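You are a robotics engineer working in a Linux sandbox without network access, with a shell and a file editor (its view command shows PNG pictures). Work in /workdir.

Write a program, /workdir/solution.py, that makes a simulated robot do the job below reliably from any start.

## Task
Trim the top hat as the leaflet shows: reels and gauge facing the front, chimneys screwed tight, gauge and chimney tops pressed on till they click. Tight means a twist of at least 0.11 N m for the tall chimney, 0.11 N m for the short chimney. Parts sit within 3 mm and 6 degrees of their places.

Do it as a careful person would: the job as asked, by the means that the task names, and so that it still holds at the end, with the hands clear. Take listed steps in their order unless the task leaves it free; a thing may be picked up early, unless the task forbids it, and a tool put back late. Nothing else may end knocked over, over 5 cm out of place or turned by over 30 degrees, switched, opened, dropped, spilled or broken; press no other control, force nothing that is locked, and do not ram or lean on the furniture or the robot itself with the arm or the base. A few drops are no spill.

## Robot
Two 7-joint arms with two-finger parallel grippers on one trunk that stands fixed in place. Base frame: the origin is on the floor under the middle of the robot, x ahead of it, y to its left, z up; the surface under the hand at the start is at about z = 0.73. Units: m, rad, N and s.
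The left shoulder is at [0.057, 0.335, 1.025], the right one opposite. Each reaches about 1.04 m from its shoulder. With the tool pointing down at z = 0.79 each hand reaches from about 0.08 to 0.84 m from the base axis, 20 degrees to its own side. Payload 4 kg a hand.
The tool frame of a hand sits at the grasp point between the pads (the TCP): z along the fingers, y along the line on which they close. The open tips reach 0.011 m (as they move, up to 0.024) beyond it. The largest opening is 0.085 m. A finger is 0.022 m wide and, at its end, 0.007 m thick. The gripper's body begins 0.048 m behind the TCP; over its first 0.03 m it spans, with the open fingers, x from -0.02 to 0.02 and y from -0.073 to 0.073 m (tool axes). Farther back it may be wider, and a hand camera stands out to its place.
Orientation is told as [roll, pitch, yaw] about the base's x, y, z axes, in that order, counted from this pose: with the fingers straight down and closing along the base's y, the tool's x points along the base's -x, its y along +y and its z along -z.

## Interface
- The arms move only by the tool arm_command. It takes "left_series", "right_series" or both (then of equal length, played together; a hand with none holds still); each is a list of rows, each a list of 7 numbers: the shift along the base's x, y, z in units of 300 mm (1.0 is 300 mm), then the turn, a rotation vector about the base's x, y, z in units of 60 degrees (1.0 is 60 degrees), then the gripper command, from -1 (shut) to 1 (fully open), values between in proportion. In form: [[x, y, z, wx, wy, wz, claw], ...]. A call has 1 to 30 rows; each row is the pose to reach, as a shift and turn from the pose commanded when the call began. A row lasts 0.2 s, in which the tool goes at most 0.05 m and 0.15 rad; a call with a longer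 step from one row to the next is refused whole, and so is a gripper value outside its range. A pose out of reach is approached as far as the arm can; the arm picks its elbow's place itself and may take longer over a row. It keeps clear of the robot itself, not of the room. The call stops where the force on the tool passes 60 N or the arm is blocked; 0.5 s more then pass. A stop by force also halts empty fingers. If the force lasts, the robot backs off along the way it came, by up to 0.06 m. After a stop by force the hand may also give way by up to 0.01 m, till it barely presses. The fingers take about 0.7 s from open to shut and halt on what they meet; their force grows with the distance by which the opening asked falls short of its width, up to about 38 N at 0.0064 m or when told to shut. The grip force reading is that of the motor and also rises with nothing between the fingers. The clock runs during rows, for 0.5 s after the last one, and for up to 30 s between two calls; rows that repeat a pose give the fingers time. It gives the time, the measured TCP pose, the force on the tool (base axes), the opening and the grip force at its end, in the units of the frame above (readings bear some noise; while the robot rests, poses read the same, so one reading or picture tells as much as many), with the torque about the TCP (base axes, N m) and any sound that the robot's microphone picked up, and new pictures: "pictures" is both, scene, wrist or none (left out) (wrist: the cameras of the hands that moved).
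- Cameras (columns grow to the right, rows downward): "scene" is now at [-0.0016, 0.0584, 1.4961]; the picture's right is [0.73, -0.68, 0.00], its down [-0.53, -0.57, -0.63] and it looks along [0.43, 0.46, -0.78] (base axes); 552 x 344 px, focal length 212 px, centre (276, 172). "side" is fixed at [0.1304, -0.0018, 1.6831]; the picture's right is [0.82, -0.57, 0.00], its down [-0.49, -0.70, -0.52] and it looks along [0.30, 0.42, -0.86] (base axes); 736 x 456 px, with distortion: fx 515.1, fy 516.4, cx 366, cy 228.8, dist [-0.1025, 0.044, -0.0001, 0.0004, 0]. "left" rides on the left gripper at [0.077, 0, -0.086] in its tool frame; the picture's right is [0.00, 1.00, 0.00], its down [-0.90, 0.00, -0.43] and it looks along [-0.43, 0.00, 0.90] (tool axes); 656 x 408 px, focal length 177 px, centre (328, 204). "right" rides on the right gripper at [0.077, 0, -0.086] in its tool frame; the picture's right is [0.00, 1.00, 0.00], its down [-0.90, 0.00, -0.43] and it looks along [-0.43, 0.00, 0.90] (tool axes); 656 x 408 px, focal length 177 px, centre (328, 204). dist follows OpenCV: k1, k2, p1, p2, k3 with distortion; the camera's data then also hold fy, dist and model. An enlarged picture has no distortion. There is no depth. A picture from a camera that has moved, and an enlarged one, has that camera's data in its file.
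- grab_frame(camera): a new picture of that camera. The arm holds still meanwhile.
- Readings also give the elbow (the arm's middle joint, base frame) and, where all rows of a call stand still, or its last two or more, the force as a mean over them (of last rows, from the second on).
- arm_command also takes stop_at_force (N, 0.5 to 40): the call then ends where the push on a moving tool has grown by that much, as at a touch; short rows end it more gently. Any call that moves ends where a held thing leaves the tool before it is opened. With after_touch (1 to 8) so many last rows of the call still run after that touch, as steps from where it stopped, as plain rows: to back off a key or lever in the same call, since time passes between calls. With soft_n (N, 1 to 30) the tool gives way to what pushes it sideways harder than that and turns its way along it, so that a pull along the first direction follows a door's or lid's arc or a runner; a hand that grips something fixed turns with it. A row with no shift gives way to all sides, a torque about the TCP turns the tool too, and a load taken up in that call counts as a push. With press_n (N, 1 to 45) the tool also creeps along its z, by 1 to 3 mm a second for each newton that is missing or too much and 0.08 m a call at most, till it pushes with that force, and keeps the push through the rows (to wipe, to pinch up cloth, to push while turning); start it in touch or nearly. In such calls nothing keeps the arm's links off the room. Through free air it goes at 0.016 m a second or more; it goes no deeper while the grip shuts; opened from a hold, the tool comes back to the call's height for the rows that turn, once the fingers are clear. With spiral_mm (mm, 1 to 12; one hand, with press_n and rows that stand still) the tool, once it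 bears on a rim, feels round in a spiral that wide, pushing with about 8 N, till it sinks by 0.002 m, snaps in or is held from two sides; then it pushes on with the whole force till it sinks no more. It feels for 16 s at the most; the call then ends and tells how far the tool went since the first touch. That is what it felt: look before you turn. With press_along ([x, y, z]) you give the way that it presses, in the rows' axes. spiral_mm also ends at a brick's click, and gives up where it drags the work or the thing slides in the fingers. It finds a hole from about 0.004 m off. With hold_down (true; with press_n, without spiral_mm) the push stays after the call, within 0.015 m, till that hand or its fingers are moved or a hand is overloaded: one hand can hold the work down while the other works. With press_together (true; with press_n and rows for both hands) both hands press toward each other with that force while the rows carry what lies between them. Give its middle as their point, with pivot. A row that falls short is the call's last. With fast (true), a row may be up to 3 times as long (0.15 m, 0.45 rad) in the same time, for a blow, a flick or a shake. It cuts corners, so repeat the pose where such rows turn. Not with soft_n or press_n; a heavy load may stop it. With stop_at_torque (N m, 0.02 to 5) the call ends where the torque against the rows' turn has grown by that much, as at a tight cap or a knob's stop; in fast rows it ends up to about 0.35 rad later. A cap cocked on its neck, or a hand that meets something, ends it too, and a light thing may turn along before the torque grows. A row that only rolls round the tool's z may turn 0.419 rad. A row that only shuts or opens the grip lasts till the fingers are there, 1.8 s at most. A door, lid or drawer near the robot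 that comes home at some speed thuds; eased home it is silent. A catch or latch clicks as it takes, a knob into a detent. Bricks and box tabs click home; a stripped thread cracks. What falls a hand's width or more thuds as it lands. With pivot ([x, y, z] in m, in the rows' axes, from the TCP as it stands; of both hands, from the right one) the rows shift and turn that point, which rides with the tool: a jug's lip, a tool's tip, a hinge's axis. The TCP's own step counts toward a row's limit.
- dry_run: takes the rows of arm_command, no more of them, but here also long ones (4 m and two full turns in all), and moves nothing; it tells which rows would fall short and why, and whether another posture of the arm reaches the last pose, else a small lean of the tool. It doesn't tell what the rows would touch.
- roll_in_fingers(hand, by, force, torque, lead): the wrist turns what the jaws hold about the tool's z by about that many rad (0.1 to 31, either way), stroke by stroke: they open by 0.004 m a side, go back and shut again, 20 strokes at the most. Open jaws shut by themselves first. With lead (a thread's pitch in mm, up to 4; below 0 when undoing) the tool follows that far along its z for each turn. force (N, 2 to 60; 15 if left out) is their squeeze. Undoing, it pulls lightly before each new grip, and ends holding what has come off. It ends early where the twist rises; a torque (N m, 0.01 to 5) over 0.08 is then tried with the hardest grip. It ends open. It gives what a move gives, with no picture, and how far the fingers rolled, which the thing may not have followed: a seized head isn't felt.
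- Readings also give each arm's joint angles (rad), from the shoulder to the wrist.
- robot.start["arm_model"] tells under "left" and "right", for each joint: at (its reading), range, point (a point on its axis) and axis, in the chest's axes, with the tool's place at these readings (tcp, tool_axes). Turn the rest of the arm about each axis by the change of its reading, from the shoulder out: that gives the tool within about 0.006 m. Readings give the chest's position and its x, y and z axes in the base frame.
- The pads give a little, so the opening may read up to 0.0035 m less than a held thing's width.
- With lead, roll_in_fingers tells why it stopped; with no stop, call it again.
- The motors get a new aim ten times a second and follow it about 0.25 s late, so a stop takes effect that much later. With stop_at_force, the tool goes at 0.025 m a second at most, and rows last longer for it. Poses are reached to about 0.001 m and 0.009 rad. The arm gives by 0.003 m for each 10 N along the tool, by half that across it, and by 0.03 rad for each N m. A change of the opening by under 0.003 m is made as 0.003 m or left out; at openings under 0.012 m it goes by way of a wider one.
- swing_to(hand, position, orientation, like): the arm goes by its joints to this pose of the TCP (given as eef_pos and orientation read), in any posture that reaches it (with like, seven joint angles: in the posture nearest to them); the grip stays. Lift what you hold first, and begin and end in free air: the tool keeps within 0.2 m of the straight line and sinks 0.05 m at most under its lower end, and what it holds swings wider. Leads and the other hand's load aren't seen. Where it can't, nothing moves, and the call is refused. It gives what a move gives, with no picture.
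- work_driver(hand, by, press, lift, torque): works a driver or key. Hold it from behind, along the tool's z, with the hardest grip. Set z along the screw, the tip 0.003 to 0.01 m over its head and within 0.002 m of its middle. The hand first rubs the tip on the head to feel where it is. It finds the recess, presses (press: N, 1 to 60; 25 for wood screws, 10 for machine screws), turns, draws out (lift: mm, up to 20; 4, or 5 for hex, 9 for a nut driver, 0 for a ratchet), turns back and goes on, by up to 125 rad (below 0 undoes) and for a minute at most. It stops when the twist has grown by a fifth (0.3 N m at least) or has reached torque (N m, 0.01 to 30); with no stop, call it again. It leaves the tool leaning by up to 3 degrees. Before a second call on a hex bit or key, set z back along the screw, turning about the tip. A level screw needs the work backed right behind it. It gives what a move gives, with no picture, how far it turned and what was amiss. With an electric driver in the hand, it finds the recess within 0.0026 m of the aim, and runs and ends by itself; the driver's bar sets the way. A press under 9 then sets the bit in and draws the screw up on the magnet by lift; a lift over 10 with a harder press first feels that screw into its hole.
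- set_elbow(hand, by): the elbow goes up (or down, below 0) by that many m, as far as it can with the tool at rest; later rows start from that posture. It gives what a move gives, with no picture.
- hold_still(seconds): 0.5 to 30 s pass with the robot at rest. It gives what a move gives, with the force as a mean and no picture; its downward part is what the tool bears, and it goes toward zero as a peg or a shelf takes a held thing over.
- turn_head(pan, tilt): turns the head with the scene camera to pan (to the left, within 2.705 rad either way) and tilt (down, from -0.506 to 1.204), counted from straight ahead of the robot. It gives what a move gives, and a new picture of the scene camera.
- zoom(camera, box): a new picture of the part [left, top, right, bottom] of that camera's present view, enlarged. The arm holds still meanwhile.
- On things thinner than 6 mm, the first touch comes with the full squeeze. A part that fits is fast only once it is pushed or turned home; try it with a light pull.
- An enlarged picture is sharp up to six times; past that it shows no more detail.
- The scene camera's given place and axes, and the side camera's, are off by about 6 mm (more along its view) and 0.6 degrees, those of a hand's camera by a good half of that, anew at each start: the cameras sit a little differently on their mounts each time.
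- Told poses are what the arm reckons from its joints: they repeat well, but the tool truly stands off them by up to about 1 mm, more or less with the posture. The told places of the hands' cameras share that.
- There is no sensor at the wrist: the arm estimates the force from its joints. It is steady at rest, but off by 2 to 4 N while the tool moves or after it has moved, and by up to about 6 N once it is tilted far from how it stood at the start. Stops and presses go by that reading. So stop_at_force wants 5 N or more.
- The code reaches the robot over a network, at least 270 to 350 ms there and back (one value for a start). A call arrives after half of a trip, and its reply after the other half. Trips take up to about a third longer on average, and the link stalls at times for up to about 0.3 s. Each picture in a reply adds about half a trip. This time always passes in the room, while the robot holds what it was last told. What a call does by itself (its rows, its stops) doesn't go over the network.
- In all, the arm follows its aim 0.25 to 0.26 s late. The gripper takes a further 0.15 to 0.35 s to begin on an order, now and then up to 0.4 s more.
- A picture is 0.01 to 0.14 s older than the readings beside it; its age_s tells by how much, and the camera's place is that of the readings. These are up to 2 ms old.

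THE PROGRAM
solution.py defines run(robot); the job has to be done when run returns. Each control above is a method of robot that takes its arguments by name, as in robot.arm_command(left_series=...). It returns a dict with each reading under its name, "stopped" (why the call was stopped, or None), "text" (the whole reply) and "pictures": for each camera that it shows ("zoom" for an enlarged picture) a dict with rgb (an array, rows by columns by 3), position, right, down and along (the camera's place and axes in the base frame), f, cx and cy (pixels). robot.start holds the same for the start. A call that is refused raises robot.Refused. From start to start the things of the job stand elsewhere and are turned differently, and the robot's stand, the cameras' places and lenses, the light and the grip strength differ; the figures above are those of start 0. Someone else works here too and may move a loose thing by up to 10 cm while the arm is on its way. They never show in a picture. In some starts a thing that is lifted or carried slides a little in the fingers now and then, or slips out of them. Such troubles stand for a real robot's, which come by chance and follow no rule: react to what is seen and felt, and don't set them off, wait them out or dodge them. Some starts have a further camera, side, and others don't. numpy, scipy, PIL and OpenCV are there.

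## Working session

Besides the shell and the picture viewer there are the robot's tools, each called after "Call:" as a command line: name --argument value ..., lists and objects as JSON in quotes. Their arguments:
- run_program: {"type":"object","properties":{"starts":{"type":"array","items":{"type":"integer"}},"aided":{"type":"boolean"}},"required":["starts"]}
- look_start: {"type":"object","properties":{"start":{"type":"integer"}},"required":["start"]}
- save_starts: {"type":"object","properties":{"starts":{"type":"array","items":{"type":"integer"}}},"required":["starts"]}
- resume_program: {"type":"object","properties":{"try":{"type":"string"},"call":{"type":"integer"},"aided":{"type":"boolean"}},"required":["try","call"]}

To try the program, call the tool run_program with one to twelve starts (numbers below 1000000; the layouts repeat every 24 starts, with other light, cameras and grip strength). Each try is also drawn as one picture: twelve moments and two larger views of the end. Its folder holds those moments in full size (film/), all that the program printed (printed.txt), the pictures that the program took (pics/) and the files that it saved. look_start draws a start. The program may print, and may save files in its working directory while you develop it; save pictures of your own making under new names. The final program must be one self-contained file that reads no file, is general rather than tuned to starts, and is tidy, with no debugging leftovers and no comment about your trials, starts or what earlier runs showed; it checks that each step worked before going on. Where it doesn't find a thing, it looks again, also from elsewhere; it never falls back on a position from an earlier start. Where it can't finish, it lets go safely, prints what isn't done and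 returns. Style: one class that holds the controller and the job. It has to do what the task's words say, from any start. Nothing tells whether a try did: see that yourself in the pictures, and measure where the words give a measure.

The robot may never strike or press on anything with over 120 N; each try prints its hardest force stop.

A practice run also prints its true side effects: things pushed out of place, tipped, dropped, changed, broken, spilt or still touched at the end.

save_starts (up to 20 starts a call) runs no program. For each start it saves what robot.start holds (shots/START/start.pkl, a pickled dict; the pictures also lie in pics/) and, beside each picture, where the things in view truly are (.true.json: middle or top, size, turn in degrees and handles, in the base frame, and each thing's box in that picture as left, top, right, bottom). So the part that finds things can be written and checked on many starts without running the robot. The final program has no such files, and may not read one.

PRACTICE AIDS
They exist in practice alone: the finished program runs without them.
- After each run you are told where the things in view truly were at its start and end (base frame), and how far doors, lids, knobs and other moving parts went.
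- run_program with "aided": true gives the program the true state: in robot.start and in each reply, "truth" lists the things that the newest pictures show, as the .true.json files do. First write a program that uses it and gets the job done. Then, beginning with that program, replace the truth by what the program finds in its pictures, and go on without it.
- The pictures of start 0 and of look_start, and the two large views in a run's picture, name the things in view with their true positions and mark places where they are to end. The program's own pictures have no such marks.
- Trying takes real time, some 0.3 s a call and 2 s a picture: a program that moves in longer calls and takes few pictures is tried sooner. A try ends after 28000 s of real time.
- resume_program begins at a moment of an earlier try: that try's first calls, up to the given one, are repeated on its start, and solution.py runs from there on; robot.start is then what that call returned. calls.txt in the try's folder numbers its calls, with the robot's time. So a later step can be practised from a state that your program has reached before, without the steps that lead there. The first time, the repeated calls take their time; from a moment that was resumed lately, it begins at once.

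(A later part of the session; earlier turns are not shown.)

```bash
cd /workdir; cat src/s1_geom.py src/s2_solid.py src/s3_kit.py
```

```text
"""Trims the top hat as its leaflet shows, with two arms and their hand cameras."""
import functools
import itertools
from types import SimpleNamespace as Record

import cv2
import numpy as np
from scipy.optimize import linear_sum_assignment
from scipy.spatial.transform import Rotation

MM = 1e-3
DEG = np.pi / 180
X, Y, Z = np.eye(3)
FINGERS_DOWN = np.diag([-1.0, 1.0, -1.0, 1.0])


# ---------------------------------------------------------------- rigid motions (4 x 4 matrices)

def shift(*vector):
    pose = np.eye(4)
    pose[:3, 3] = np.ravel(vector)
    return pose


def turn(rotvec, about=(0, 0, 0)):
    pose = np.eye(4)
    pose[:3, :3] = Rotation.from_rotvec(rotvec).as_matrix()
    pose[:3, 3] = about - pose[:3, :3] @ about
    return pose


def inverse(pose):
    return np.linalg.inv(pose)


def apply(pose, points):
    return np.asarray(points) @ pose[:3, :3].T + pose[:3, 3]


def unit(vector):
    return vector / (np.linalg.norm(vector, axis=-1, keepdims=True) + 1e-12)


def wrap(angle):
    return (angle + np.pi) % (2 * np.pi) - np.pi


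def heading(pose):
    return np.arctan2(pose[1, 0], pose[0, 0])


def tilt(pose):
    return np.arccos(np.clip(pose[2, 2], -1, 1))


def flat_pose(x, y, z, yaw=0.0):
    return shift(x, y, z) @ turn(Z * yaw)


def difference(start, end):
    """Shift and rotation vector, in the base's axes, that lead from one pose to another."""
    return end[:3, 3] - start[:3, 3], Rotation.from_matrix(end[:3, :3] @ start[:3, :3].T).as_rotvec()


def nudge(pose, step):
    """The pose shifted by step[:3] and turned about its own origin by step[3:]."""
    return shift(step[:3]) @ turn(step[3:], pose[:3, 3]) @ pose


def between(start, end, share):
    return nudge(start, np.concatenate(difference(start, end)) * share)


def line(start, end):
    """Poses from start to end, at most 15 mm and 0.1 rad apart."""
    move, spin = difference(start, end)
    count = int(max(np.linalg.norm(move) / 0.015, np.linalg.norm(spin) / 0.1)) + 2
    return [between(start, end, share) for share in np.linspace(0, 1, count)]


def raised(pose, height):
    return shift(0, 0, height) @ pose


def backed(pose, length):
    """A tool pose drawn back along its fingers."""
    return pose @ shift(0, 0, -length)



# ---------------------------------------------------------------- solids (made in mm, kept in m)

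def at(x, y, z=0.0, yaw=0.0):
    return flat_pose(x * MM, y * MM, z * MM, yaw * DEG)


def polar(radius, angle, z=0.0):
    return at(0, 0, z, angle) @ at(radius, 0)


def rod(radius, z0, z1, stuff, top=None, bore=0.0, frame=np.eye(4), rims="both"):
    """A cylinder, cone or tube round the z axis of `frame`; `rims` names the ends that show an edge."""
    top = radius if top is None else top
    return Record(round=True, frame=frame, z=(z0 * MM, z1 * MM), r=(radius * MM, top * MM), bore=bore * MM,
                  stuff=stuff, rims=rims, middle=apply(frame, Z * (z0 + z1) / 2 * MM),
                  size=np.hypot(max(radius, top), (z1 - z0) / 2) * MM)


def sphere(radius, z, stuff):
    """A ball: it takes up the room of a cylinder and is seen as a disc that faces the eye."""
    return rod(radius, z - radius, z + radius, stuff, rims="ball")


def slab(points, z0, z1, stuff, frame=np.eye(4)):
    """A prism on the convex hull of the points."""
    corners = cv2.convexHull(np.float32(points))[:, 0].astype(float) * MM
    sides = unit(np.roll(corners, -1, 0) - corners)
    normals = np.column_stack([sides[:, 1], -sides[:, 0]])
    middle = corners.mean(0)
    return Record(round=False, frame=frame, z=(z0 * MM, z1 * MM), corners=corners, normals=normals,
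                  offsets=np.sum(normals * corners, 1), stuff=stuff, rims="both",
                  middle=apply(frame, [*middle, (z0 + z1) / 2 * MM]),
                  size=np.hypot(np.linalg.norm(corners - middle, axis=1).max(), (z1 - z0) / 2 * MM))


def box(xs, ys, zs, stuff=None, frame=np.eye(4)):
    return slab(list(itertools.product(xs, ys)), *zs, stuff, frame)


def placed(solids, pose):
    return [Record(**{**vars(s), "frame": pose @ s.frame, "middle": apply(pose, s.middle)}) for s in solids]


def local(solid, points):
    return (points - solid.frame[:3, 3]) @ solid.frame[:3, :3]


def distance(solid, points):
    """How far points are outside a solid; below zero inside it."""
    q = local(solid, points)
    (z0, z1), z = solid.z, q[..., 2]
    if solid.round:
        radial = np.hypot(q[..., 0], q[..., 1])
        wall = radial - np.interp(z, solid.z, solid.r)
        side = np.maximum(wall, solid.bore - radial) if solid.bore else wall
    else:
        side = np.max(q[..., :2] @ solid.normals.T - solid.offsets, -1)
    end = np.maximum(z0 - z, z - z1)
    return np.hypot(np.maximum(side, 0), np.maximum(end, 0)) + np.minimum(np.maximum(side, end), 0)


def clearance(points, solids, limit=20 * MM):
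    """The least distance from the points to the solids, or the limit if that is less."""
    low, high = points.min(0) - limit, points.max(0) + limit
    for solid in solids:
        if np.all((solid.middle + solid.size > low) & (solid.middle - solid.size < high)):
            near = points[np.sum((points - solid.middle) ** 2, 1) < (solid.size + max(limit, 0)) ** 2]
            if len(near):
                limit = min(limit, distance(solid, near).min())
    return limit


def facing(solid, eye):
    """The solid as the eye sees it."""
    if solid.rims != "ball":
        return solid
    way = unit(eye - solid.middle)
    frame = shift(solid.middle) @ turn(unit(np.cross(Z, way)) * np.arccos(way[2]))
    return rod(solid.r[0] / MM, 0, 1, solid.stuff, frame=frame, rims="foot")


def hidden(solids, points, eye, margin=0.15 * MM):
    """Which points have one of the solids between them and the eye."""
    result = np.zeros(len(points), bool)
    sight = unit(points - eye)
    for solid in solids:
        near = np.linalg.norm(np.cross(solid.middle - eye, sight), axis=1) < solid.size
        index = np.flatnonzero(near & ~result)
        if not len(index):
            continue
        solid = facing(solid, eye)
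        start = local(solid, points[index])
        ray = local(solid, eye) - start + 1e-12
        ends = (np.array([[solid.z[0] + margin], [solid.z[1] - margin]]) - start[:, 2]) / ray[:, 2]
        enter, leave = np.maximum(ends.min(0), 0), np.minimum(ends.max(0), 1)
        if solid.round:
            slope = (solid.r[1] - solid.r[0]) / (solid.z[1] - solid.z[0])
            wall, growth = solid.r[0] - margin + slope * (start[:, 2] - solid.z[0]), slope * ray[:, 2]
            square = np.sum(ray[:, :2] ** 2, 1) - growth ** 2 + 1e-15
            closest = (wall * growth - np.sum(start[:, :2] * ray[:, :2], 1)) / square
            t = np.array([enter, leave, np.clip(closest, enter, np.maximum(enter, leave))])
            radial = np.hypot(start[:, 0] + t * ray[:, 0], start[:, 1] + t * ray[:, 1])
            hit = np.any(radial < wall + t * growth, 0) & (radial.max(0) > solid.bore + margin * bool(solid.bore))
        else:
            rate = ray[:, :2] @ solid.normals.T
            t = (solid.offsets - margin - start[:, :2] @ solid.normals.T) / rate
            enter = np.maximum(enter, np.where(rate < 0, t, 0).max(1))
            leave = np.minimum(leave, np.where(rate > 0, t, 1).min(1))
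            hit = True
        result[index] = hit & (enter < leave)
    return result


def circle(radius, z, spacing):
    angle = np.linspace(0, 2 * np.pi, max(8, int(2 * np.pi * radius / spacing)), endpoint=False)
    c, s = np.cos(angle), np.sin(angle)
    return np.column_stack([radius * c, radius * s, z + 0 * c]), np.column_stack([-s, c, 0 * c])


def segment(start, end, spacing):
    count = int(np.linalg.norm(end - start) / spacing + 0.5)
    share = (np.arange(count)[:, None] + 0.5) / max(count, 1)
    return start + share * (end - start), np.tile(unit(end - start), (count, 1))


def outline(solid, eye, spacing):
    """Points on a solid's rims and on its silhouette from the eye, with the direction of the edge."""
    ends = {"both": (0, 1), "foot": (0,), "top": (1,), "none": ()}[solid.rims]
    lines = [(np.zeros((0, 3)), np.zeros((0, 3)))]
    if solid.round:
        for end in ends:
            lines += [circle(r, solid.z[end], spacing) for r in (solid.r[end], solid.bore) if r]
        e = local(solid, eye)
        slope = (solid.r[1] - solid.r[0]) / (solid.z[1] - solid.z[0])
        cosine = (solid.r[0] + slope * (e[2] - solid.z[0])) / (np.hypot(e[0], e[1]) + 1e-9)
        if abs(cosine) < 1:
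            for angle in np.arctan2(e[1], e[0]) + np.arccos(cosine) * np.array([1, -1]):
                a, b = (np.array([r * np.cos(angle), r * np.sin(angle), z]) for r, z in zip(solid.r, solid.z))
                lines.append(segment(a, b, spacing))
    else:
        for a, b in zip(solid.corners, np.roll(solid.corners, -1, 0)):
            lines += [segment(np.r_[a, solid.z[end]], np.r_[b, solid.z[end]], spacing) for end in ends]
    points, directions = (np.concatenate(column) for column in zip(*lines))
    return apply(solid.frame, points), directions @ solid.frame[:3, :3].T


def edges(solids, eye, spacing, screens=()):
    """The edges of the solids that the eye can see past the solids themselves and the screens."""
    lines = [outline(facing(solid, eye), eye, spacing) for solid in solids if solid.stuff]
    points, directions = (np.concatenate(column) for column in zip(*lines))
    shown = ~hidden([*solids, *screens], points, eye)
    return points[shown], directions[shown]


def surface(solid, spacing):
    """Points spread over a solid's side and ends."""
    levels = np.linspace(*solid.z, max(2, int(np.ceil((solid.z[1] - solid.z[0]) / spacing)) + 1))
    if solid.round:
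        rings = [(np.interp(z, solid.z, solid.r), z) for z in levels]
        rings += [(r, z) for z, wall in zip(solid.z, solid.r)
                  for r in np.arange(wall - spacing, solid.bore, -spacing)]
        points = np.concatenate([circle(r, z, spacing)[0] for r, z in rings])
    else:
        corners = solid.corners
        rim = np.concatenate([np.linspace(a, b, int(np.ceil(np.linalg.norm(b - a) / spacing)), endpoint=False)
                              for a, b in zip(corners, np.roll(corners, -1, 0))])
        axes = [np.arange(low + spacing / 2, high, spacing) for low, high in zip(corners.min(0), corners.max(0))]
        face = np.stack(np.meshgrid(*axes), -1).reshape(-1, 2)
        face = face[np.max(face @ solid.normals.T - solid.offsets, 1) < 0]
        layers = [(rim, z) for z in levels] + [(face, z) for z in solid.z]
        points = np.concatenate([np.column_stack([flat, np.full(len(flat), z)]) for flat, z in layers])
    return apply(solid.frame, points)


def skin(solids, spacing):
    return np.concatenate([surface(solid, spacing) for solid in solids])


# ---------------------------------------------------------------- the kit (mm and degrees)

TABLE, BOARD_TOP = 0.730, 0.739
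UPRIGHT = turn(X * 90 * DEG)
PEGS = [polar(114, angle) for angle in (-142, -116, -90, -64, -38)]
TUBES = [polar(102, angle) for angle in (38, 142)]
STUDS = [at(34, 15.7), at(-34, 15.7)]
BOSS = at(0, -22)
PAD_SPOTS = [(0, 4, 0.0), (0, 8, 0.05), (0, 12, 0.15), (0, 16, 0.4), (0, 19, 0.8), (6, 20, 1.5), (-6, 20, 1.5)]


def handle(frame, width, pitches, azimuths=(0,), cost=0.0, spots=PAD_SPOTS):
    """Ways to pinch a part across `width`: (tool pose in the part's frame, width, cost) for each."""
    return [(frame @ at(0, 0, 0, azimuth) @ turn(Y * pitch * DEG) @ at(0, 0, 0, flip) @ FINGERS_DOWN
             @ at(-across, 0, -deep), width * MM, cost + extra)
            for azimuth, pitch, flip, (across, deep, extra) in itertools.product(azimuths, pitches, (0, 180), spots)]


def shape(solids, holds=(), fold=1, rests=((0, 0),), mark=(0, 0, 0), holder=None):
    """A kind of thing.

    fold: how many turns about its axis look alike; rests: (tilt, roll) of the ways it lies on a table;
    mark: its most striking spot; holder: the stand in which it is kept upright.
    """
    points = skin(solids, 6 * MM) if holds else np.zeros((1, 3))
    twins = np.array([at(0, 0, 0, 360 * k / fold) for k in range(fold)])
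    lying = [turn(Y * tipped * DEG) @ turn(Z * roll * DEG) @ at(*-np.array(mark)) for tipped, roll in rests]
    return Record(solids=solids, points=points, fold=fold, twins=twins, holder=holder, mark=np.array(mark) * MM,
                  rests=[raised(rest, -apply(rest, points)[:, 2].min()) for rest in lying],
                  grasps=np.array([twins @ hold[0] for hold in holds]),
                  widths=np.array([hold[1] for hold in holds]), costs=np.array([hold[2] for hold in holds]))


def chimney(height):
    flange = height - 12.5
    solids = [rod(13.75, 0, 16, "brass"), rod(10.75, 16, flange, "copper", rims="none"),
              rod(13, flange, flange + 3, "copper"), rod(4.8, flange + 3, height, "copper")]
    holds = handle(at(0, 0, 11), 27.5, ANY_PITCH) + handle(at(0, 0, flange), 26, ANY_PITCH, cost=1.0)
    return shape(solids, holds, 24, [(0, 0), (90.8, 0)], (0, 0, height * 0.4))


ANY_PITCH, STEEP, ANY_SIDE = range(0, 136, 15), (0, 10, 20, 30, 40, 50), range(0, 360, 15)
TAB = [(-21, -9.5), (-21, 9.5)] + [9.5 * polar(1, angle)[:2, 0] for angle in range(-90, 91, 30)]
BLADE = [(side * half, z) for side in (-1, 1)
         for half, z in ((2, 43), (9, 53), (13, 72), (12.5, 90), (8.5, 108), (0, 122))]

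BOARD = shape([box((-430, 430), (-165, 165), (-9, 0), "wood"), box((-900, 900), (-200, 700), (-60, -9)),
               box((-215, 215), (0, 150), (-20, 285), frame=at(0, 185, -9) @ turn(X * -14 * DEG))])
HAT = shape([rod(140, 0, 4, None), rod(89.5, 4, 90, "felt", top=85, rims="top"), rod(82, 90, 91.5, None),
             *(rod(4, 91.5, 109.2, "brass", frame=stud, rims="none") for stud in STUDS),
             *(rod(4, 109.2, 110, "brass", top=3.2, frame=stud, rims="top") for stud in STUDS)])
BAND = shape([rod(93, 0, 34, "leather", bore=90), *(rod(2.7, 2.5, 28, "brass", frame=peg) for peg in PEGS),
              *(slab(TAB, 0, 2.5, "brass", peg) for peg in PEGS),
              *(rod(7.3, 0, 34, "brass", bore=5.4, frame=tube) for tube in TUBES)],
             [hold for k, peg in enumerate(PEGS) for hold in
              handle(raised(peg, 19 * MM), 5.4, STEEP, (-30, -15, 0, 15, 30, 180), 0.1 * abs(k - 2), PAD_SPOTS[2:4])]
             + [hold for angle in range(-165, 180, 30) for hold in
                handle(polar(91.5, angle, 22) @ at(0, 0, 0, 90), 3, STEEP, (0, 180), 1.0, PAD_SPOTS[2:3])])
PLATE = shape([box((-52, 52), (-38, 38), (0, 4), "brass"), rod(10, 4, 19, "brass", bore=5.5, frame=BOSS),
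               *(rod(5, 4, 4.1, "hole", frame=at(x, 20), rims="top") for x in (-34, 34))],
              handle(raised(BOSS, 14 * MM), 20, STEEP, ANY_SIDE, spots=PAD_SPOTS[3:]), mark=(0, -22, 12))
REEL = shape([rod(13.75, 0, 3.5, "wood", bore=4), rod(13, 3.5, 32.5, "thread", rims="none"),
              rod(13.75, 32.5, 36, "wood", bore=4)],
             handle(at(0, 0, 18), 27.5, ANY_PITCH), 24, [(0, 0), (90, 0)], (0, 0, 18))
SHORT, TALL = chimney(46), chimney(68)
CONE = shape([rod(9.75, 0, 11, "brass"), rod(17, 11, 13, "brass"), rod(17, 13, 24, "brass", top=2, rims="top")],
             handle(at(0, 0, 12), 34, range(0, 166, 15)), 24, [(0, 0), (57, 0), (144, 0)], (0, 0, 12))
BALL = shape([rod(9.75, 0, 10, "steel"), sphere(11, 15, "steel")],
             handle(at(0, 0, 15), 22, ANY_PITCH), 24, [(0, 0), (85, 0)], (0, 0, 13))
DIAL = at(0, 0, 41) @ UPRIGHT
GAUGE = shape([rod(4, 0, 16, "brass"), rod(6.5, 16, 23, "brass"), rod(19, -7, 7, "brass", frame=DIAL),
               rod(16.5, 7, 7.1, "face", frame=DIAL, rims="top")],
              handle(at(0, 0, 41), 14, range(0, 61, 10), (0, 180)) + handle(at(0, 0, 41), 38, ANY_PITCH, (90, 270), 0.5),
              rests=[(90, 90), (90, -90)], mark=(0, 0, 38), holder="gauge holder")
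FEATHER = shape([rod(3.8, 0, 28, "brass"), rod(7, 28, 39, "brass"), rod(7, 39, 43, "brass", top=2, rims="none"),
                 slab(BLADE, -1.2, 1.2, "copper", UPRIGHT)],
                handle(at(0, 0, 103), 2.4, range(0, 61, 10), spots=PAD_SPOTS[:4])
                + handle(at(0, 0, 33.5), 14, (45, 60, 75, 90), (90,), 2.0),
                2, [(90, 90)], (0, 0, 34), "feather holder")
HOLDERS = {"gauge holder": shape([rod(11, 0, 12, "wood", bore=4.5)], fold=24),
           "feather holder": shape([rod(11, 0, 22, "wood", bore=4.5)], fold=24)}


def seat(kind, carrier, pose, entry, joint=None):
    """A part's place on its carrier, how far it slides on (mm) and how it is made fast."""
    return Record(shape=kind, carrier=carrier, pose=pose, entry=entry * MM, joint=joint)


COLOURS = ("red", "yellow", "green", "blue", "purple")
LEAFLET = {
    "band": seat(BAND, "hat", at(0, 0, 4), 88),
    **{colour + " reel": seat(REEL, "band", raised(peg, 2.5 * MM), 25.5) for colour, peg in zip(COLOURS, PEGS)},
    "plate": seat(PLATE, "hat", at(0, -4.3, 91.5), 18.5),
    "short chimney": seat(SHORT, "hat", raised(STUDS[0], 95.5 * MM), 14.5, "screw"),
    "tall chimney": seat(TALL, "hat", raised(STUDS[1], 95.5 * MM), 14.5, "screw"),
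    "cone": seat(CONE, "tall chimney", at(0, 0, 58.5), 9.5, "click"),
    "ball": seat(BALL, "short chimney", at(0, 0, 36.5), 9.5, "click"),
    "gauge": seat(GAUGE, "plate", raised(BOSS, 4 * MM), 15, "click"),
    "right feather": seat(FEATHER, "band", TUBES[0] @ at(0, 0, 6, 90), 28),
    "left feather": seat(FEATHER, "band", TUBES[1] @ at(0, 0, 6, 90), 28),
}
```

```bash
cd /workdir; cat src/s4_motion.py src/s5_see.py src/s6_find.py
```

```text
# ---------------------------------------------------------------- arm and hand

UPPER_ARM, FOREARM, WRIST = 0.4208, 0.3143, 0.3095
SHORTEST, LONGEST, SWIVEL = 0.26, 0.727, 45 * DEG
SHOULDERS = {"left": np.array([0.06, 0.33, 1.025]), "right": np.array([0.06, -0.33, 1.025])}
SIDES = {"left": 1, "right": -1}
CAMERA = shift(0.077, 0, -0.086) @ turn(Y * -25.5 * DEG) @ turn(Z * 90 * DEG)
HAND_BODY = [box((-30, 30), (-42, 42), (-100, -80)), box((-56, -30), (-17, 17), (-117, -81)),
             rod(45, -380, -100, None), box((30, 97), (-21, 21), (-120, -80)), box((30, 85), (-45, 45), (-200, -145))]


@functools.cache
def hand_solids(width):
    """Fingers and palm in the tool's frame, at an opening in whole mm."""
    half, tip = width / 2, np.interp(width, (28, 50, 76, 85), (24, 21.4, 14.5, 11))
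    out, back = (np.interp(width, (0, 27, 85), values) for values in ((63, 67, 71), (-62, -70, -88)))
    sideways = turn(unit(X + Y + Z) * 120 * DEG)
    finger = [box((-11, 11), (half, half + 7), (tip - 37.5, tip)),
              box((-7.5, 7.5), (half + 7, half + 13), (tip - 38, tip - 6)),
              slab([(half + 2, tip - 38), (half + 28, tip - 38), (half + 31, tip - 48), (out, back + 5),
                    (out - 6, back - 10), (30, -95), (12, -70)], -14, 14, None, sideways),
              slab([(half + 8, tip - 45), (half + 20, tip - 45), (20, -85), (8, -75)], -19.5, 19.5, None, sideways)]
    return [*finger, *placed(finger, at(0, 0, 0, 180)), box((-20, 20), (-25, 25), (-80, -48))]


@functools.cache
def hand_points(width, spacing):
    solids = hand_solids(width)
    return np.concatenate([skin(solids[0:2] + solids[4:6], spacing), skin(solids[2:4] + solids[6:], 2 * spacing),
                           skin(HAND_BODY, 0.022)])


@functools.cache
def hand_corners(width):
    return np.concatenate([apply(s.frame, [(*corner, z) for corner in s.corners for z in s.z])
                           for s in hand_solids(width) + HAND_BODY if not s.round])


def elbow_circle(hand, poses):
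    """The wrist, and the middle and the upward and outward radii of the circle on which the elbow can lie."""
    wrist = poses[..., :3, 3] - WRIST * poses[..., :3, 2] - SHOULDERS[hand]
    stretch = np.linalg.norm(wrist, axis=-1, keepdims=True)
    out = wrist / stretch
    along = np.minimum((UPPER_ARM ** 2 + stretch ** 2 - FOREARM ** 2) / (2 * stretch), UPPER_ARM)
    up = unit(Z - out * out[..., 2:]) * np.sqrt(UPPER_ARM ** 2 - along ** 2)
    return wrist, out * along, up, np.cross(up, out) * SIDES[hand]


def arm_state(hand, poses):
    """Stretch (shoulder to wrist), wrist bend and spin of the hand for tool poses, with the elbow swung out."""
    axis, side = poses[..., :3, 2], poses[..., :3, 0]
    wrist, middle, up, aside = elbow_circle(hand, poses)
    forearm = unit(wrist - middle - up * np.cos(SWIVEL) - aside * np.sin(SWIVEL))
    cosine = np.sum(forearm * axis, -1)
    outward = unit(forearm - axis * cosine[..., None])
    spin = np.arctan2(np.sum(np.cross(outward, side) * axis, -1), np.sum(outward * side, -1))
    return np.linalg.norm(wrist, axis=-1), np.arccos(np.clip(cosine, -1, 1)), spin


def strain(hand, poses):
    """How awkward tool poses are for the arm; infinite where it can't take them."""
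    stretch, bend, spin = arm_state(hand, poses)
    lean = np.arccos(np.clip(-poses[..., 2, 2], -1, 1))
    wrist = poses[..., :3, 3] - WRIST * poses[..., :3, 2]
    able = ((stretch < LONGEST) & (stretch > SHORTEST) & (bend > 0.45) & (bend < 1.95) & (abs(spin) < 2.55)
            & (lean < 63 * DEG) & (np.hypot(wrist[..., 0], wrist[..., 1]) > 0.2) & (wrist[..., 0] > 0.08))
    cost = ((lean / 45 / DEG) ** 2 + (np.maximum(stretch - 0.69, 0) / 0.04) ** 2
            + (np.maximum(0.32 - stretch, 0) / 0.06) ** 2 + (spin / 3) ** 4 + 2 * np.maximum(-poses[..., 2, 0], 0))
    return np.where(able, cost, np.inf)


def within_reach(hand, pose):
    """The pose, shifted level toward or away from the shoulder as far as the arm needs."""
    wrist = pose[:3, 3] - WRIST * pose[:3, 2] - SHOULDERS[hand]
    level = wrist * (1, 1, 0)
    length = np.clip(np.linalg.norm(wrist), SHORTEST + MM, LONGEST - MM)
    return shift(unit(level) * np.sqrt(max(length ** 2 - wrist[2] ** 2, 0)) - level) @ pose


def with_spin(hand, pose, spin):
    return pose @ turn(Z * (spin - arm_state(hand, pose)[2]))


def arc(hand, start, end, spin):
    """Poses from start to end on which wrist, tool axis and spin all change evenly."""
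    wrists = [pose[:3, 3] - WRIST * pose[:3, 2] for pose in (start, end)]
    normal = np.cross(start[:3, 2], end[:3, 2])
    swing = unit(normal) * np.arctan2(np.linalg.norm(normal), start[:3, 2] @ end[:3, 2])
    last_spin = arm_state(hand, end)[2]
    extent = np.linalg.norm(wrists[1] - wrists[0]) + WRIST * np.linalg.norm(swing)
    poses = []
    for share in np.linspace(0, 1, int(max(extent / 0.02, abs(last_spin - spin) / 0.2)) + 2):
        pose = turn(swing * share) @ start
        pose[:3, 3] = wrists[0] + (wrists[1] - wrists[0]) * share + WRIST * pose[:3, 2]
        poses.append(with_spin(hand, within_reach(hand, pose), spin + (last_spin - spin) * share))
    return poses


def paced(poses, speed, rate):
    """Poses 0.2 s apart along a path, at most at that speed and turning rate, easing in and out."""
    steps = [difference(a, b) for a, b in zip(poses, poses[1:])]
    cost = np.cumsum([0] + [max(np.linalg.norm(d) / speed, np.linalg.norm(w) / rate, 1e-9) / 0.2
                            for d, w in steps])
    count = int(np.ceil(cost[-1] + 1)) if cost[-1] > 0.5 else 1
    weights = np.ones(count)
    weights[[0, -1]] = 0.5
    rows = []
    for mark in np.cumsum(weights) / weights.sum() * cost[-1]:
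        i = min(np.searchsorted(cost, mark), len(cost) - 1)
        rows.append(between(poses[i - 1], poses[i], (mark - cost[i - 1]) / (cost[i] - cost[i - 1])))
    return rows


def leaning(lean, azimuth, yaw):
    """A tool orientation whose wrist leans toward the azimuth."""
    return turn(lean * np.array([-np.sin(azimuth), np.cos(azimuth), 0])) @ turn(Z * yaw) @ FINGERS_DOWN


ATTITUDES = np.array([leaning(lean * DEG, azimuth * DEG, yaw * DEG) for lean in range(0, 61, 10)
                      for azimuth in (range(0, 360, 20) if lean else [0]) for yaw in range(0, 360, 20)])


# ---------------------------------------------------------------- pictures

def camera_pose(picture):
    pose = shift(picture["position"])
    pose[:3, :3] = Rotation.from_matrix(np.column_stack([picture[k] for k in ("right", "down", "along")])).as_matrix()
    return pose


def make_view(picture, camera, screens=()):
    """A picture with its camera's pose, the solids in front of the scene and the fields that searches read."""
    rgb = picture["rgb"]
    smooth = cv2.GaussianBlur(np.log(rgb.astype(np.float32) + 30), (0, 0), 0.9)
    gx, gy = (cv2.Sobel(smooth, cv2.CV_32F, *order, scale=1 / 8) for order in ((1, 0), (0, 1)))
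    xx, yy, xy = (np.sum(product, 2) for product in (gx * gx, gy * gy, gx * gy))
    noise = max(float(np.percentile(xx + yy, 40)), 2e-5)
    gradient = np.dstack([xx - yy, 2 * xy, xx + yy])
    return Record(rgb=rgb, camera=camera, f=picture["f"], centre=np.array([picture["cx"], picture["cy"]]) - 0.5,
                  size=np.array(rgb.shape[1::-1]), screens=screens, gradient=gradient, noise=noise, smaller={},
                  grain=gradient[..., :2] / (gradient[..., 2:] + 12 * noise))


def reduced(view, point, pixel):
    """The view, made smaller till a pixel covers about that length at the point."""
    factor = round(2 * pixel * view.f / np.linalg.norm(point - view.camera[:3, 3])) / 2
    if factor <= 1:
        return view
    if factor not in view.smaller:
        cx, cy = (view.centre + 0.5) / factor
        rgb = cv2.resize(view.rgb, None, fx=1 / factor, fy=1 / factor, interpolation=cv2.INTER_AREA)
        view.smaller[factor] = make_view(dict(rgb=rgb, f=view.f / factor, cx=cx, cy=cy), None)
    return Record(**{**vars(view.smaller[factor]), "camera": view.camera, "screens": view.screens})


def project(view, points, camera=None):
    camera = view.camera if camera is None else camera
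    q = (points - camera[:3, 3]) @ camera[:3, :3]
    return view.centre + view.f * q[..., :2] / np.maximum(q[..., 2:], 1e-3)


def inside(view, pixels, border=3):
    return np.all((pixels > border) & (pixels < view.size - 1 - border), -1)


def sample(field, pixels):
    grid = pixels.astype(np.float32).reshape(-1, pixels.shape[-2], 2)
    return cv2.remap(field, grid, None, cv2.INTER_LINEAR).reshape(*pixels.shape[:-1], -1)


def seen_edges(view, solids, pose, pitch, screens=()):
    """Visible edge points about `pitch` pixels apart, their pixels and the edges' normals there."""
    eye, solids = view.camera[:3, 3], placed(solids, pose)
    spacing = pitch * np.linalg.norm(solids[-1].middle - eye) / view.f
    points, directions = edges(solids, eye, spacing, [*view.screens, *screens])
    pixels = project(view, points)
    tangent = unit(project(view, points + directions * 1e-4) - pixels)
    return points, pixels, tangent[:, ::-1] * (1, -1)


def doubled(normals):
    return np.column_stack([normals[:, 0] ** 2 - normals[:, 1] ** 2, 2 * normals[:, 0] * normals[:, 1]])


def match_edges(view, pixels, normals, reach):
    """For each edge point the offset along its normal of the picture's likeliest edge, and its quality."""
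    steps = np.arange(-int(2 * reach) - 2, int(2 * reach) + 3)
    g = sample(view.gradient, pixels[:, None] + steps[:, None] * normals[:, None])
    aligned = np.sum(g[..., :2] * doubled(normals)[:, None], -1)
    strength = np.sqrt(np.maximum(aligned + g[..., 2], 0))
    before, here, after = strength[:, :-2], strength[:, 1:-1], strength[:, 2:]
    quality = np.maximum(aligned / (g[..., 2] + 12 * view.noise), 0)[:, 1:-1] ** 2
    quality *= (here >= before) & (here > after)
    best = np.argmax(quality * here ** 0.3 * np.exp(-0.5 * (steps[1:-1] / reach) ** 2), 1)
    rows = np.arange(len(best))
    a, b, c = before[rows, best], here[rows, best], after[rows, best]
    return steps[1:-1][best] + np.clip(0.5 * (a - c) / (a - 2 * b + c - 1e-12), -0.5, 0.5), quality[rows, best]


def fit_edges(views, solids, model, spread, screens=(), reaches=(6, 4, 2.5, 1.5, 1.5)):
    """Finds the parameters with which the solids' edges lie on the pictures' edges.

    model(parameters) gives the solids' pose and each view's camera; `spread` is how far each
    parameter is likely to be from zero. Returns the parameters and the share of edges that fit.
    """
    spread, x = np.array(spread), np.zeros(len(spread))
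    share = 0.0
    for reach in reaches:
        pose, cameras = model(x * spread)
        matches = []
        for view, camera in zip(views, cameras):
            view = Record(**{**vars(view), "camera": camera})
            points, pixels, normals = seen_edges(view, solids, pose, 4, screens)
            keep = inside(view, pixels, 2 * reach + 3)
            if keep.sum() < 12:
                return x * spread, 0.0
            offset, quality = match_edges(view, pixels[keep], normals[keep], reach)
            goal = pixels[keep] + offset[:, None] * normals[keep]
            matches.append((apply(inverse(pose), points[keep]), goal, normals[keep], quality))
        quality = np.concatenate([match[3] for match in matches])

        def misfit(x):
            pose, cameras = model(x * spread)
            return np.concatenate([np.sum((project(view, apply(pose, points), camera) - goal) * normals, 1)
                                   for view, camera, (points, goal, normals, _) in zip(views, cameras, matches)])

        error = misfit(x)
        slope = np.column_stack([(misfit(x + 1e-3 * e) - error) * 1e3 for e in np.eye(len(x))])
        step = np.zeros(len(x))
        for _ in range(6):
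            weight = 0.15 * quality / (1 + ((error + slope @ step) / (0.6 * reach)) ** 2) ** 2
            step = -np.linalg.solve(slope.T @ (slope * weight[:, None]) + np.eye(len(x)),
                                    slope.T @ (weight * error) + x)
        x = x + step
        share = np.mean(np.sqrt(quality) * np.exp(-0.5 * (misfit(x) / 1.3) ** 2))
    return x * spread, share


def fit_pose(views, solids, pose, spread, screens=(), **options):
    """Refines a pose; `spread` is the doubt about its shift and its turn, in the views' axes."""
    cameras = [view.camera for view in views]
    step, share = fit_edges(views, solids, lambda x: (nudge(pose, x), cameras), spread, screens, **options)
    return nudge(pose, step), share


def grid(radius, step, axis=Z):
    """Offsets that fill a square across the axis."""
    marks = np.arange(-int(radius / step), int(radius / step) + 1) * step
    return np.stack(np.meshgrid(marks, marks), -1).reshape(-1, 2) @ np.eye(3)[axis == 0]


def search(views, solids, poses, offsets, step, screens=()):
    """How well the pictures' grain runs along the solids' edges, for each pose shifted by each offset."""
    total, count = np.zeros((2, len(poses), len(offsets)))
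    for view in views:
        view = reduced(view, apply(poses[0], solids[-1].middle), step / 1.7)
        moves = np.float32(offsets @ view.camera[:3, :3])[:, None]
        for k, pose in enumerate(poses):
            points, _, normals = seen_edges(view, solids, pose, 3, screens)
            if len(points):
                q = np.float32(apply(inverse(view.camera), points)) + moves
                pixels = q[..., :2] * (view.f / np.maximum(q[..., 2:], 1e-3)) + np.float32(view.centre)
                total[k] += sample(view.grain, pixels).reshape(len(offsets), -1) @ np.float32(doubled(normals)).ravel()
                count[k] += inside(view, pixels, 0).sum(1)
    return total / (count + 0.25 * count.max() + 10)


def turned(pose, point, swing, solids, step, axis=Z):
    """The pose turned about a point by up to `swing` either way, in turns that move the solids by a step."""
    arm = max(np.linalg.norm(np.cross(apply(pose, s.middle) - point, axis)) + 0.7 * s.size for s in solids)
    count = int(swing * arm / (1.5 * step) + 0.5)
    return [turn(axis * swing * k / max(count, 1), point) @ pose for k in range(-count, count + 1)]


def track(views, solids, poses, radius, step, spread, screens=(), axis=Z):
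    """Searches round the poses, then fits; returns the best pose and the share of edges that fit."""
    offsets = grid(radius, step, axis)
    scores = search(views, solids, poses, offsets, step, screens) - 0.03 * np.linalg.norm(offsets, axis=1) / radius
    which, where = np.unravel_index(np.argmax(scores), scores.shape)
    return fit_pose(views, solids, shift(offsets[where]) @ poses[which], spread, screens)


# ---------------------------------------------------------------- finding things, and ways to move them

SURVEY = [[(110, -110), (330, -90), (280, 130)], [(-300, 0)], [(-120, -130), (0, 0)], [(430, 200), (470, 0)],
          [(-330, 170), (-450, -80)]]

HUES = {"red reel": 0, "yellow reel": 50, "green reel": 135, "blue reel": 220, "purple reel": 285}
WOOD = np.log([1.0, 0.85, 0.62])
LYING_FLAT = np.array([4 * MM, 4 * MM, 0.2 * MM, 0.1 * DEG, 0.1 * DEG, 3 * DEG])
LYING_ANYHOW = np.array([4 * MM, 4 * MM, 1.5 * MM, 4 * DEG, 4 * DEG, 4 * DEG])


def likely_hats(views):
    """The poses at which wide pictures show the outline of a hat best."""
    solids = [rod(140, 0, 5, "felt", rims="top"), HAT.solids[1]]
    offsets, found = grid(0.05, 0.008), []
    for x, y in itertools.product(np.arange(0.25, 1.1, 0.1), np.arange(-0.8, 0.9, 0.1)):
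        pose = flat_pose(x, y, BOARD_TOP)
        scores = search(views, solids, [pose], offsets, 0.008)[0]
        found.append((scores.max(), shift(offsets[scores.argmax()]) @ pose))
    poses = []
    for score, pose in sorted(found, key=lambda pair: -pair[0]):
        if score > 0.18 and all(np.linalg.norm(pose[:3, 3] - other[:3, 3]) > 0.08 for other in poses):
            poses.append(pose)
    return poses[:2]


def band_sightings(views, spots, screens):
    """Where the band may lie near the spots: (share of edges that fit, shape, pose, False)."""
    offsets, found = grid(0.04, 0.004), []
    for tile in np.concatenate([spot + grid(0.16, 0.08) for spot in spots]):
        scores = search(views, BAND.solids[:1], [shift(tile)], offsets, 0.004, screens)[0]
        found.append((scores.max(), shift(tile + offsets[scores.argmax()])))
    score, pose = max(found, key=lambda pair: pair[0])
    if score < 0.15:
        return []
    pose, _ = fit_pose(views, BAND.solids[:1], pose, LYING_FLAT, screens)
    poses = [pose @ at(0, 0, 0, yaw) for yaw in np.arange(0, 360, 1.5)]
    scores = search(views, BAND.solids[1:], poses, grid(2 * MM, 2 * MM), 2 * MM, placed(BAND.solids[:1], pose))
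    pose, share = fit_pose(views, BAND.solids, poses[scores.max(1).argmax()], LYING_FLAT, screens)
    return [(share, BAND, flat_pose(*pose[:2, 3], BOARD_TOP, heading(pose)), False)]


def busy_spots(views, points, known, most=24):
    """The points over which the pictures show edges that run every way and belong to nothing known."""
    total, count = np.zeros((2, len(points)))
    over = points + 0.012 * Z
    for view in views:
        middle = view.camera[:3, 3] + view.camera[:3, 2] * 0.3
        view = reduced(view, middle, MM)
        grain = view.grain.copy()
        for solid in view.screens:
            corners = project(view, surface(solid, 0.02))
            cv2.fillConvexPoly(grain, cv2.convexHull(np.int32(corners)), (0, 0))
        for pixel in project(view, edges(known, view.camera[:3, 3], 2 * MM)[0]):
            if inside(view, pixel, 0):
                cv2.circle(grain, np.int32(pixel + 0.5).tolist(), 3, (0, 0), -1)
        grain *= np.linalg.norm(grain, axis=2, keepdims=True)
        blur = 0.008 * view.f / 0.3
        busy = (cv2.GaussianBlur(np.linalg.norm(grain, axis=2), (0, 0), blur)
                - np.linalg.norm(cv2.GaussianBlur(grain, (0, 0), blur), axis=2))
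        pixels = project(view, over)
        shown = inside(view, pixels) & ~hidden([*known, *view.screens], over, view.camera[:3, 3])
        total += shown * np.sqrt(np.maximum(sample(busy, pixels[:, None])[:, 0, 0], 0))
        count += shown
    scores, spots = total / (count + 0.3), []
    while len(spots) < most and scores.max() > 0.12:
        spots.append(points[scores.argmax()])
        scores[np.linalg.norm(points - spots[-1], axis=1) < 0.02] = 0
    return spots


def part_sightings(views, kinds, spot, lying, screens):
    """The best fits of the kinds at a spot: (share of edges that fit, shape, pose, whether in a holder)."""
    views = [view for view in views if inside(view, project(view, spot + 0.01 * Z), 20)]
    views = sorted(views, key=lambda view: np.linalg.norm(project(view, spot) / view.size - 0.5))
    views = list({view.camera[:3, 3].round(2).tobytes(): view for view in views[::-1]}.values())
    screens = [solid for solid in screens if np.linalg.norm(solid.middle - spot) < solid.size + 0.12]
    offsets, found = grid(0.014, 0.002), []
    for kind in kinds if views else ():
        ways = [(rest, kind.solids) for rest in kind.rests if (tilt(rest) > DEG) == lying]
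        if kind.holder and not lying:
            ways = [(np.eye(4), HOLDERS[kind.holder].solids + kind.solids)]
        for rest, solids in ways:
            count = 1 if kind.fold > 2 and not lying else 48 if kind is PLATE else 24
            poses = [shift(spot) @ at(0, 0, 0, 360 * k / count) @ rest for k in range(count)]
            scores = search(views, solids, poses, offsets, 0.002, screens)
            which, where = np.unravel_index(scores.argmax(), scores.shape)
            found.append((scores.max(), kind, solids, shift(offsets[where]) @ poses[which]))
    sightings = []
    for score, kind, solids, pose in sorted(found, key=lambda entry: -entry[0])[:3]:
        if score > 0.15:
            pose, share = fit_pose(views, solids, pose, LYING_ANYHOW * (1, 1, 2, 1, 1, 1.5), screens)
            sightings.append((share, kind, pose, solids is not kind.solids))
    return sightings


def paint(views, solids, stuff, screens):
    """The logarithm of the median colour that the pictures show on the solids of that stuff."""
    points, colours = skin([solid for solid in solids if solid.stuff == stuff], 2 * MM), [np.full((1, 3), 99.0)]
    for view in views:
        pixels = project(view, points)
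        shown = inside(view, pixels) & ~hidden([*solids, *screens, *view.screens], points, view.camera[:3, 3])
        if shown.any():
            colours.append(sample(view.rgb, pixels[shown][:, None])[:, 0])
    return np.log(np.median(np.concatenate(colours), 0) + 5)


def thread_hue(views, pose, screens):
    """The hue of a reel's thread, with its wooden ends as the measure of the light's cast."""
    solids = placed(REEL.solids, pose)
    red, green, blue = paint(views, solids, "thread", screens) - paint(views, solids, "wood", screens) + WOOD
    return np.arctan2(np.sqrt(3) * (green - blue), 2 * red - green - blue)


def cheapest_chain(cost, penalty=5.0, most=3):
    """The cheapest moves (from, to, hold) from node 0 to node 1, given each hold's cost at each node."""
    to_go = np.where(np.arange(len(cost)) == 1, 0.0, np.inf)
    levels = []
    for _ in range(most if len(cost) > 2 else 1):
        arrive = cost + to_go[:, None]
        ends, leave = arrive.argmin(0), cost + arrive.min(0)
        holds, to_go = leave.argmin(1), leave.min(1) + penalty
        levels.append((ends, holds, to_go[0]))
        to_go[:2] = np.inf
    count = int(np.argmin([level[2] for level in levels]))
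    if np.isinf(levels[count][2]):
        return []
    chain, node = [], 0
    for ends, holds, _ in levels[count::-1]:
        chain.append((node, ends[holds[node]], holds[node]))
        node = chain[-1][1]
    return chain
```

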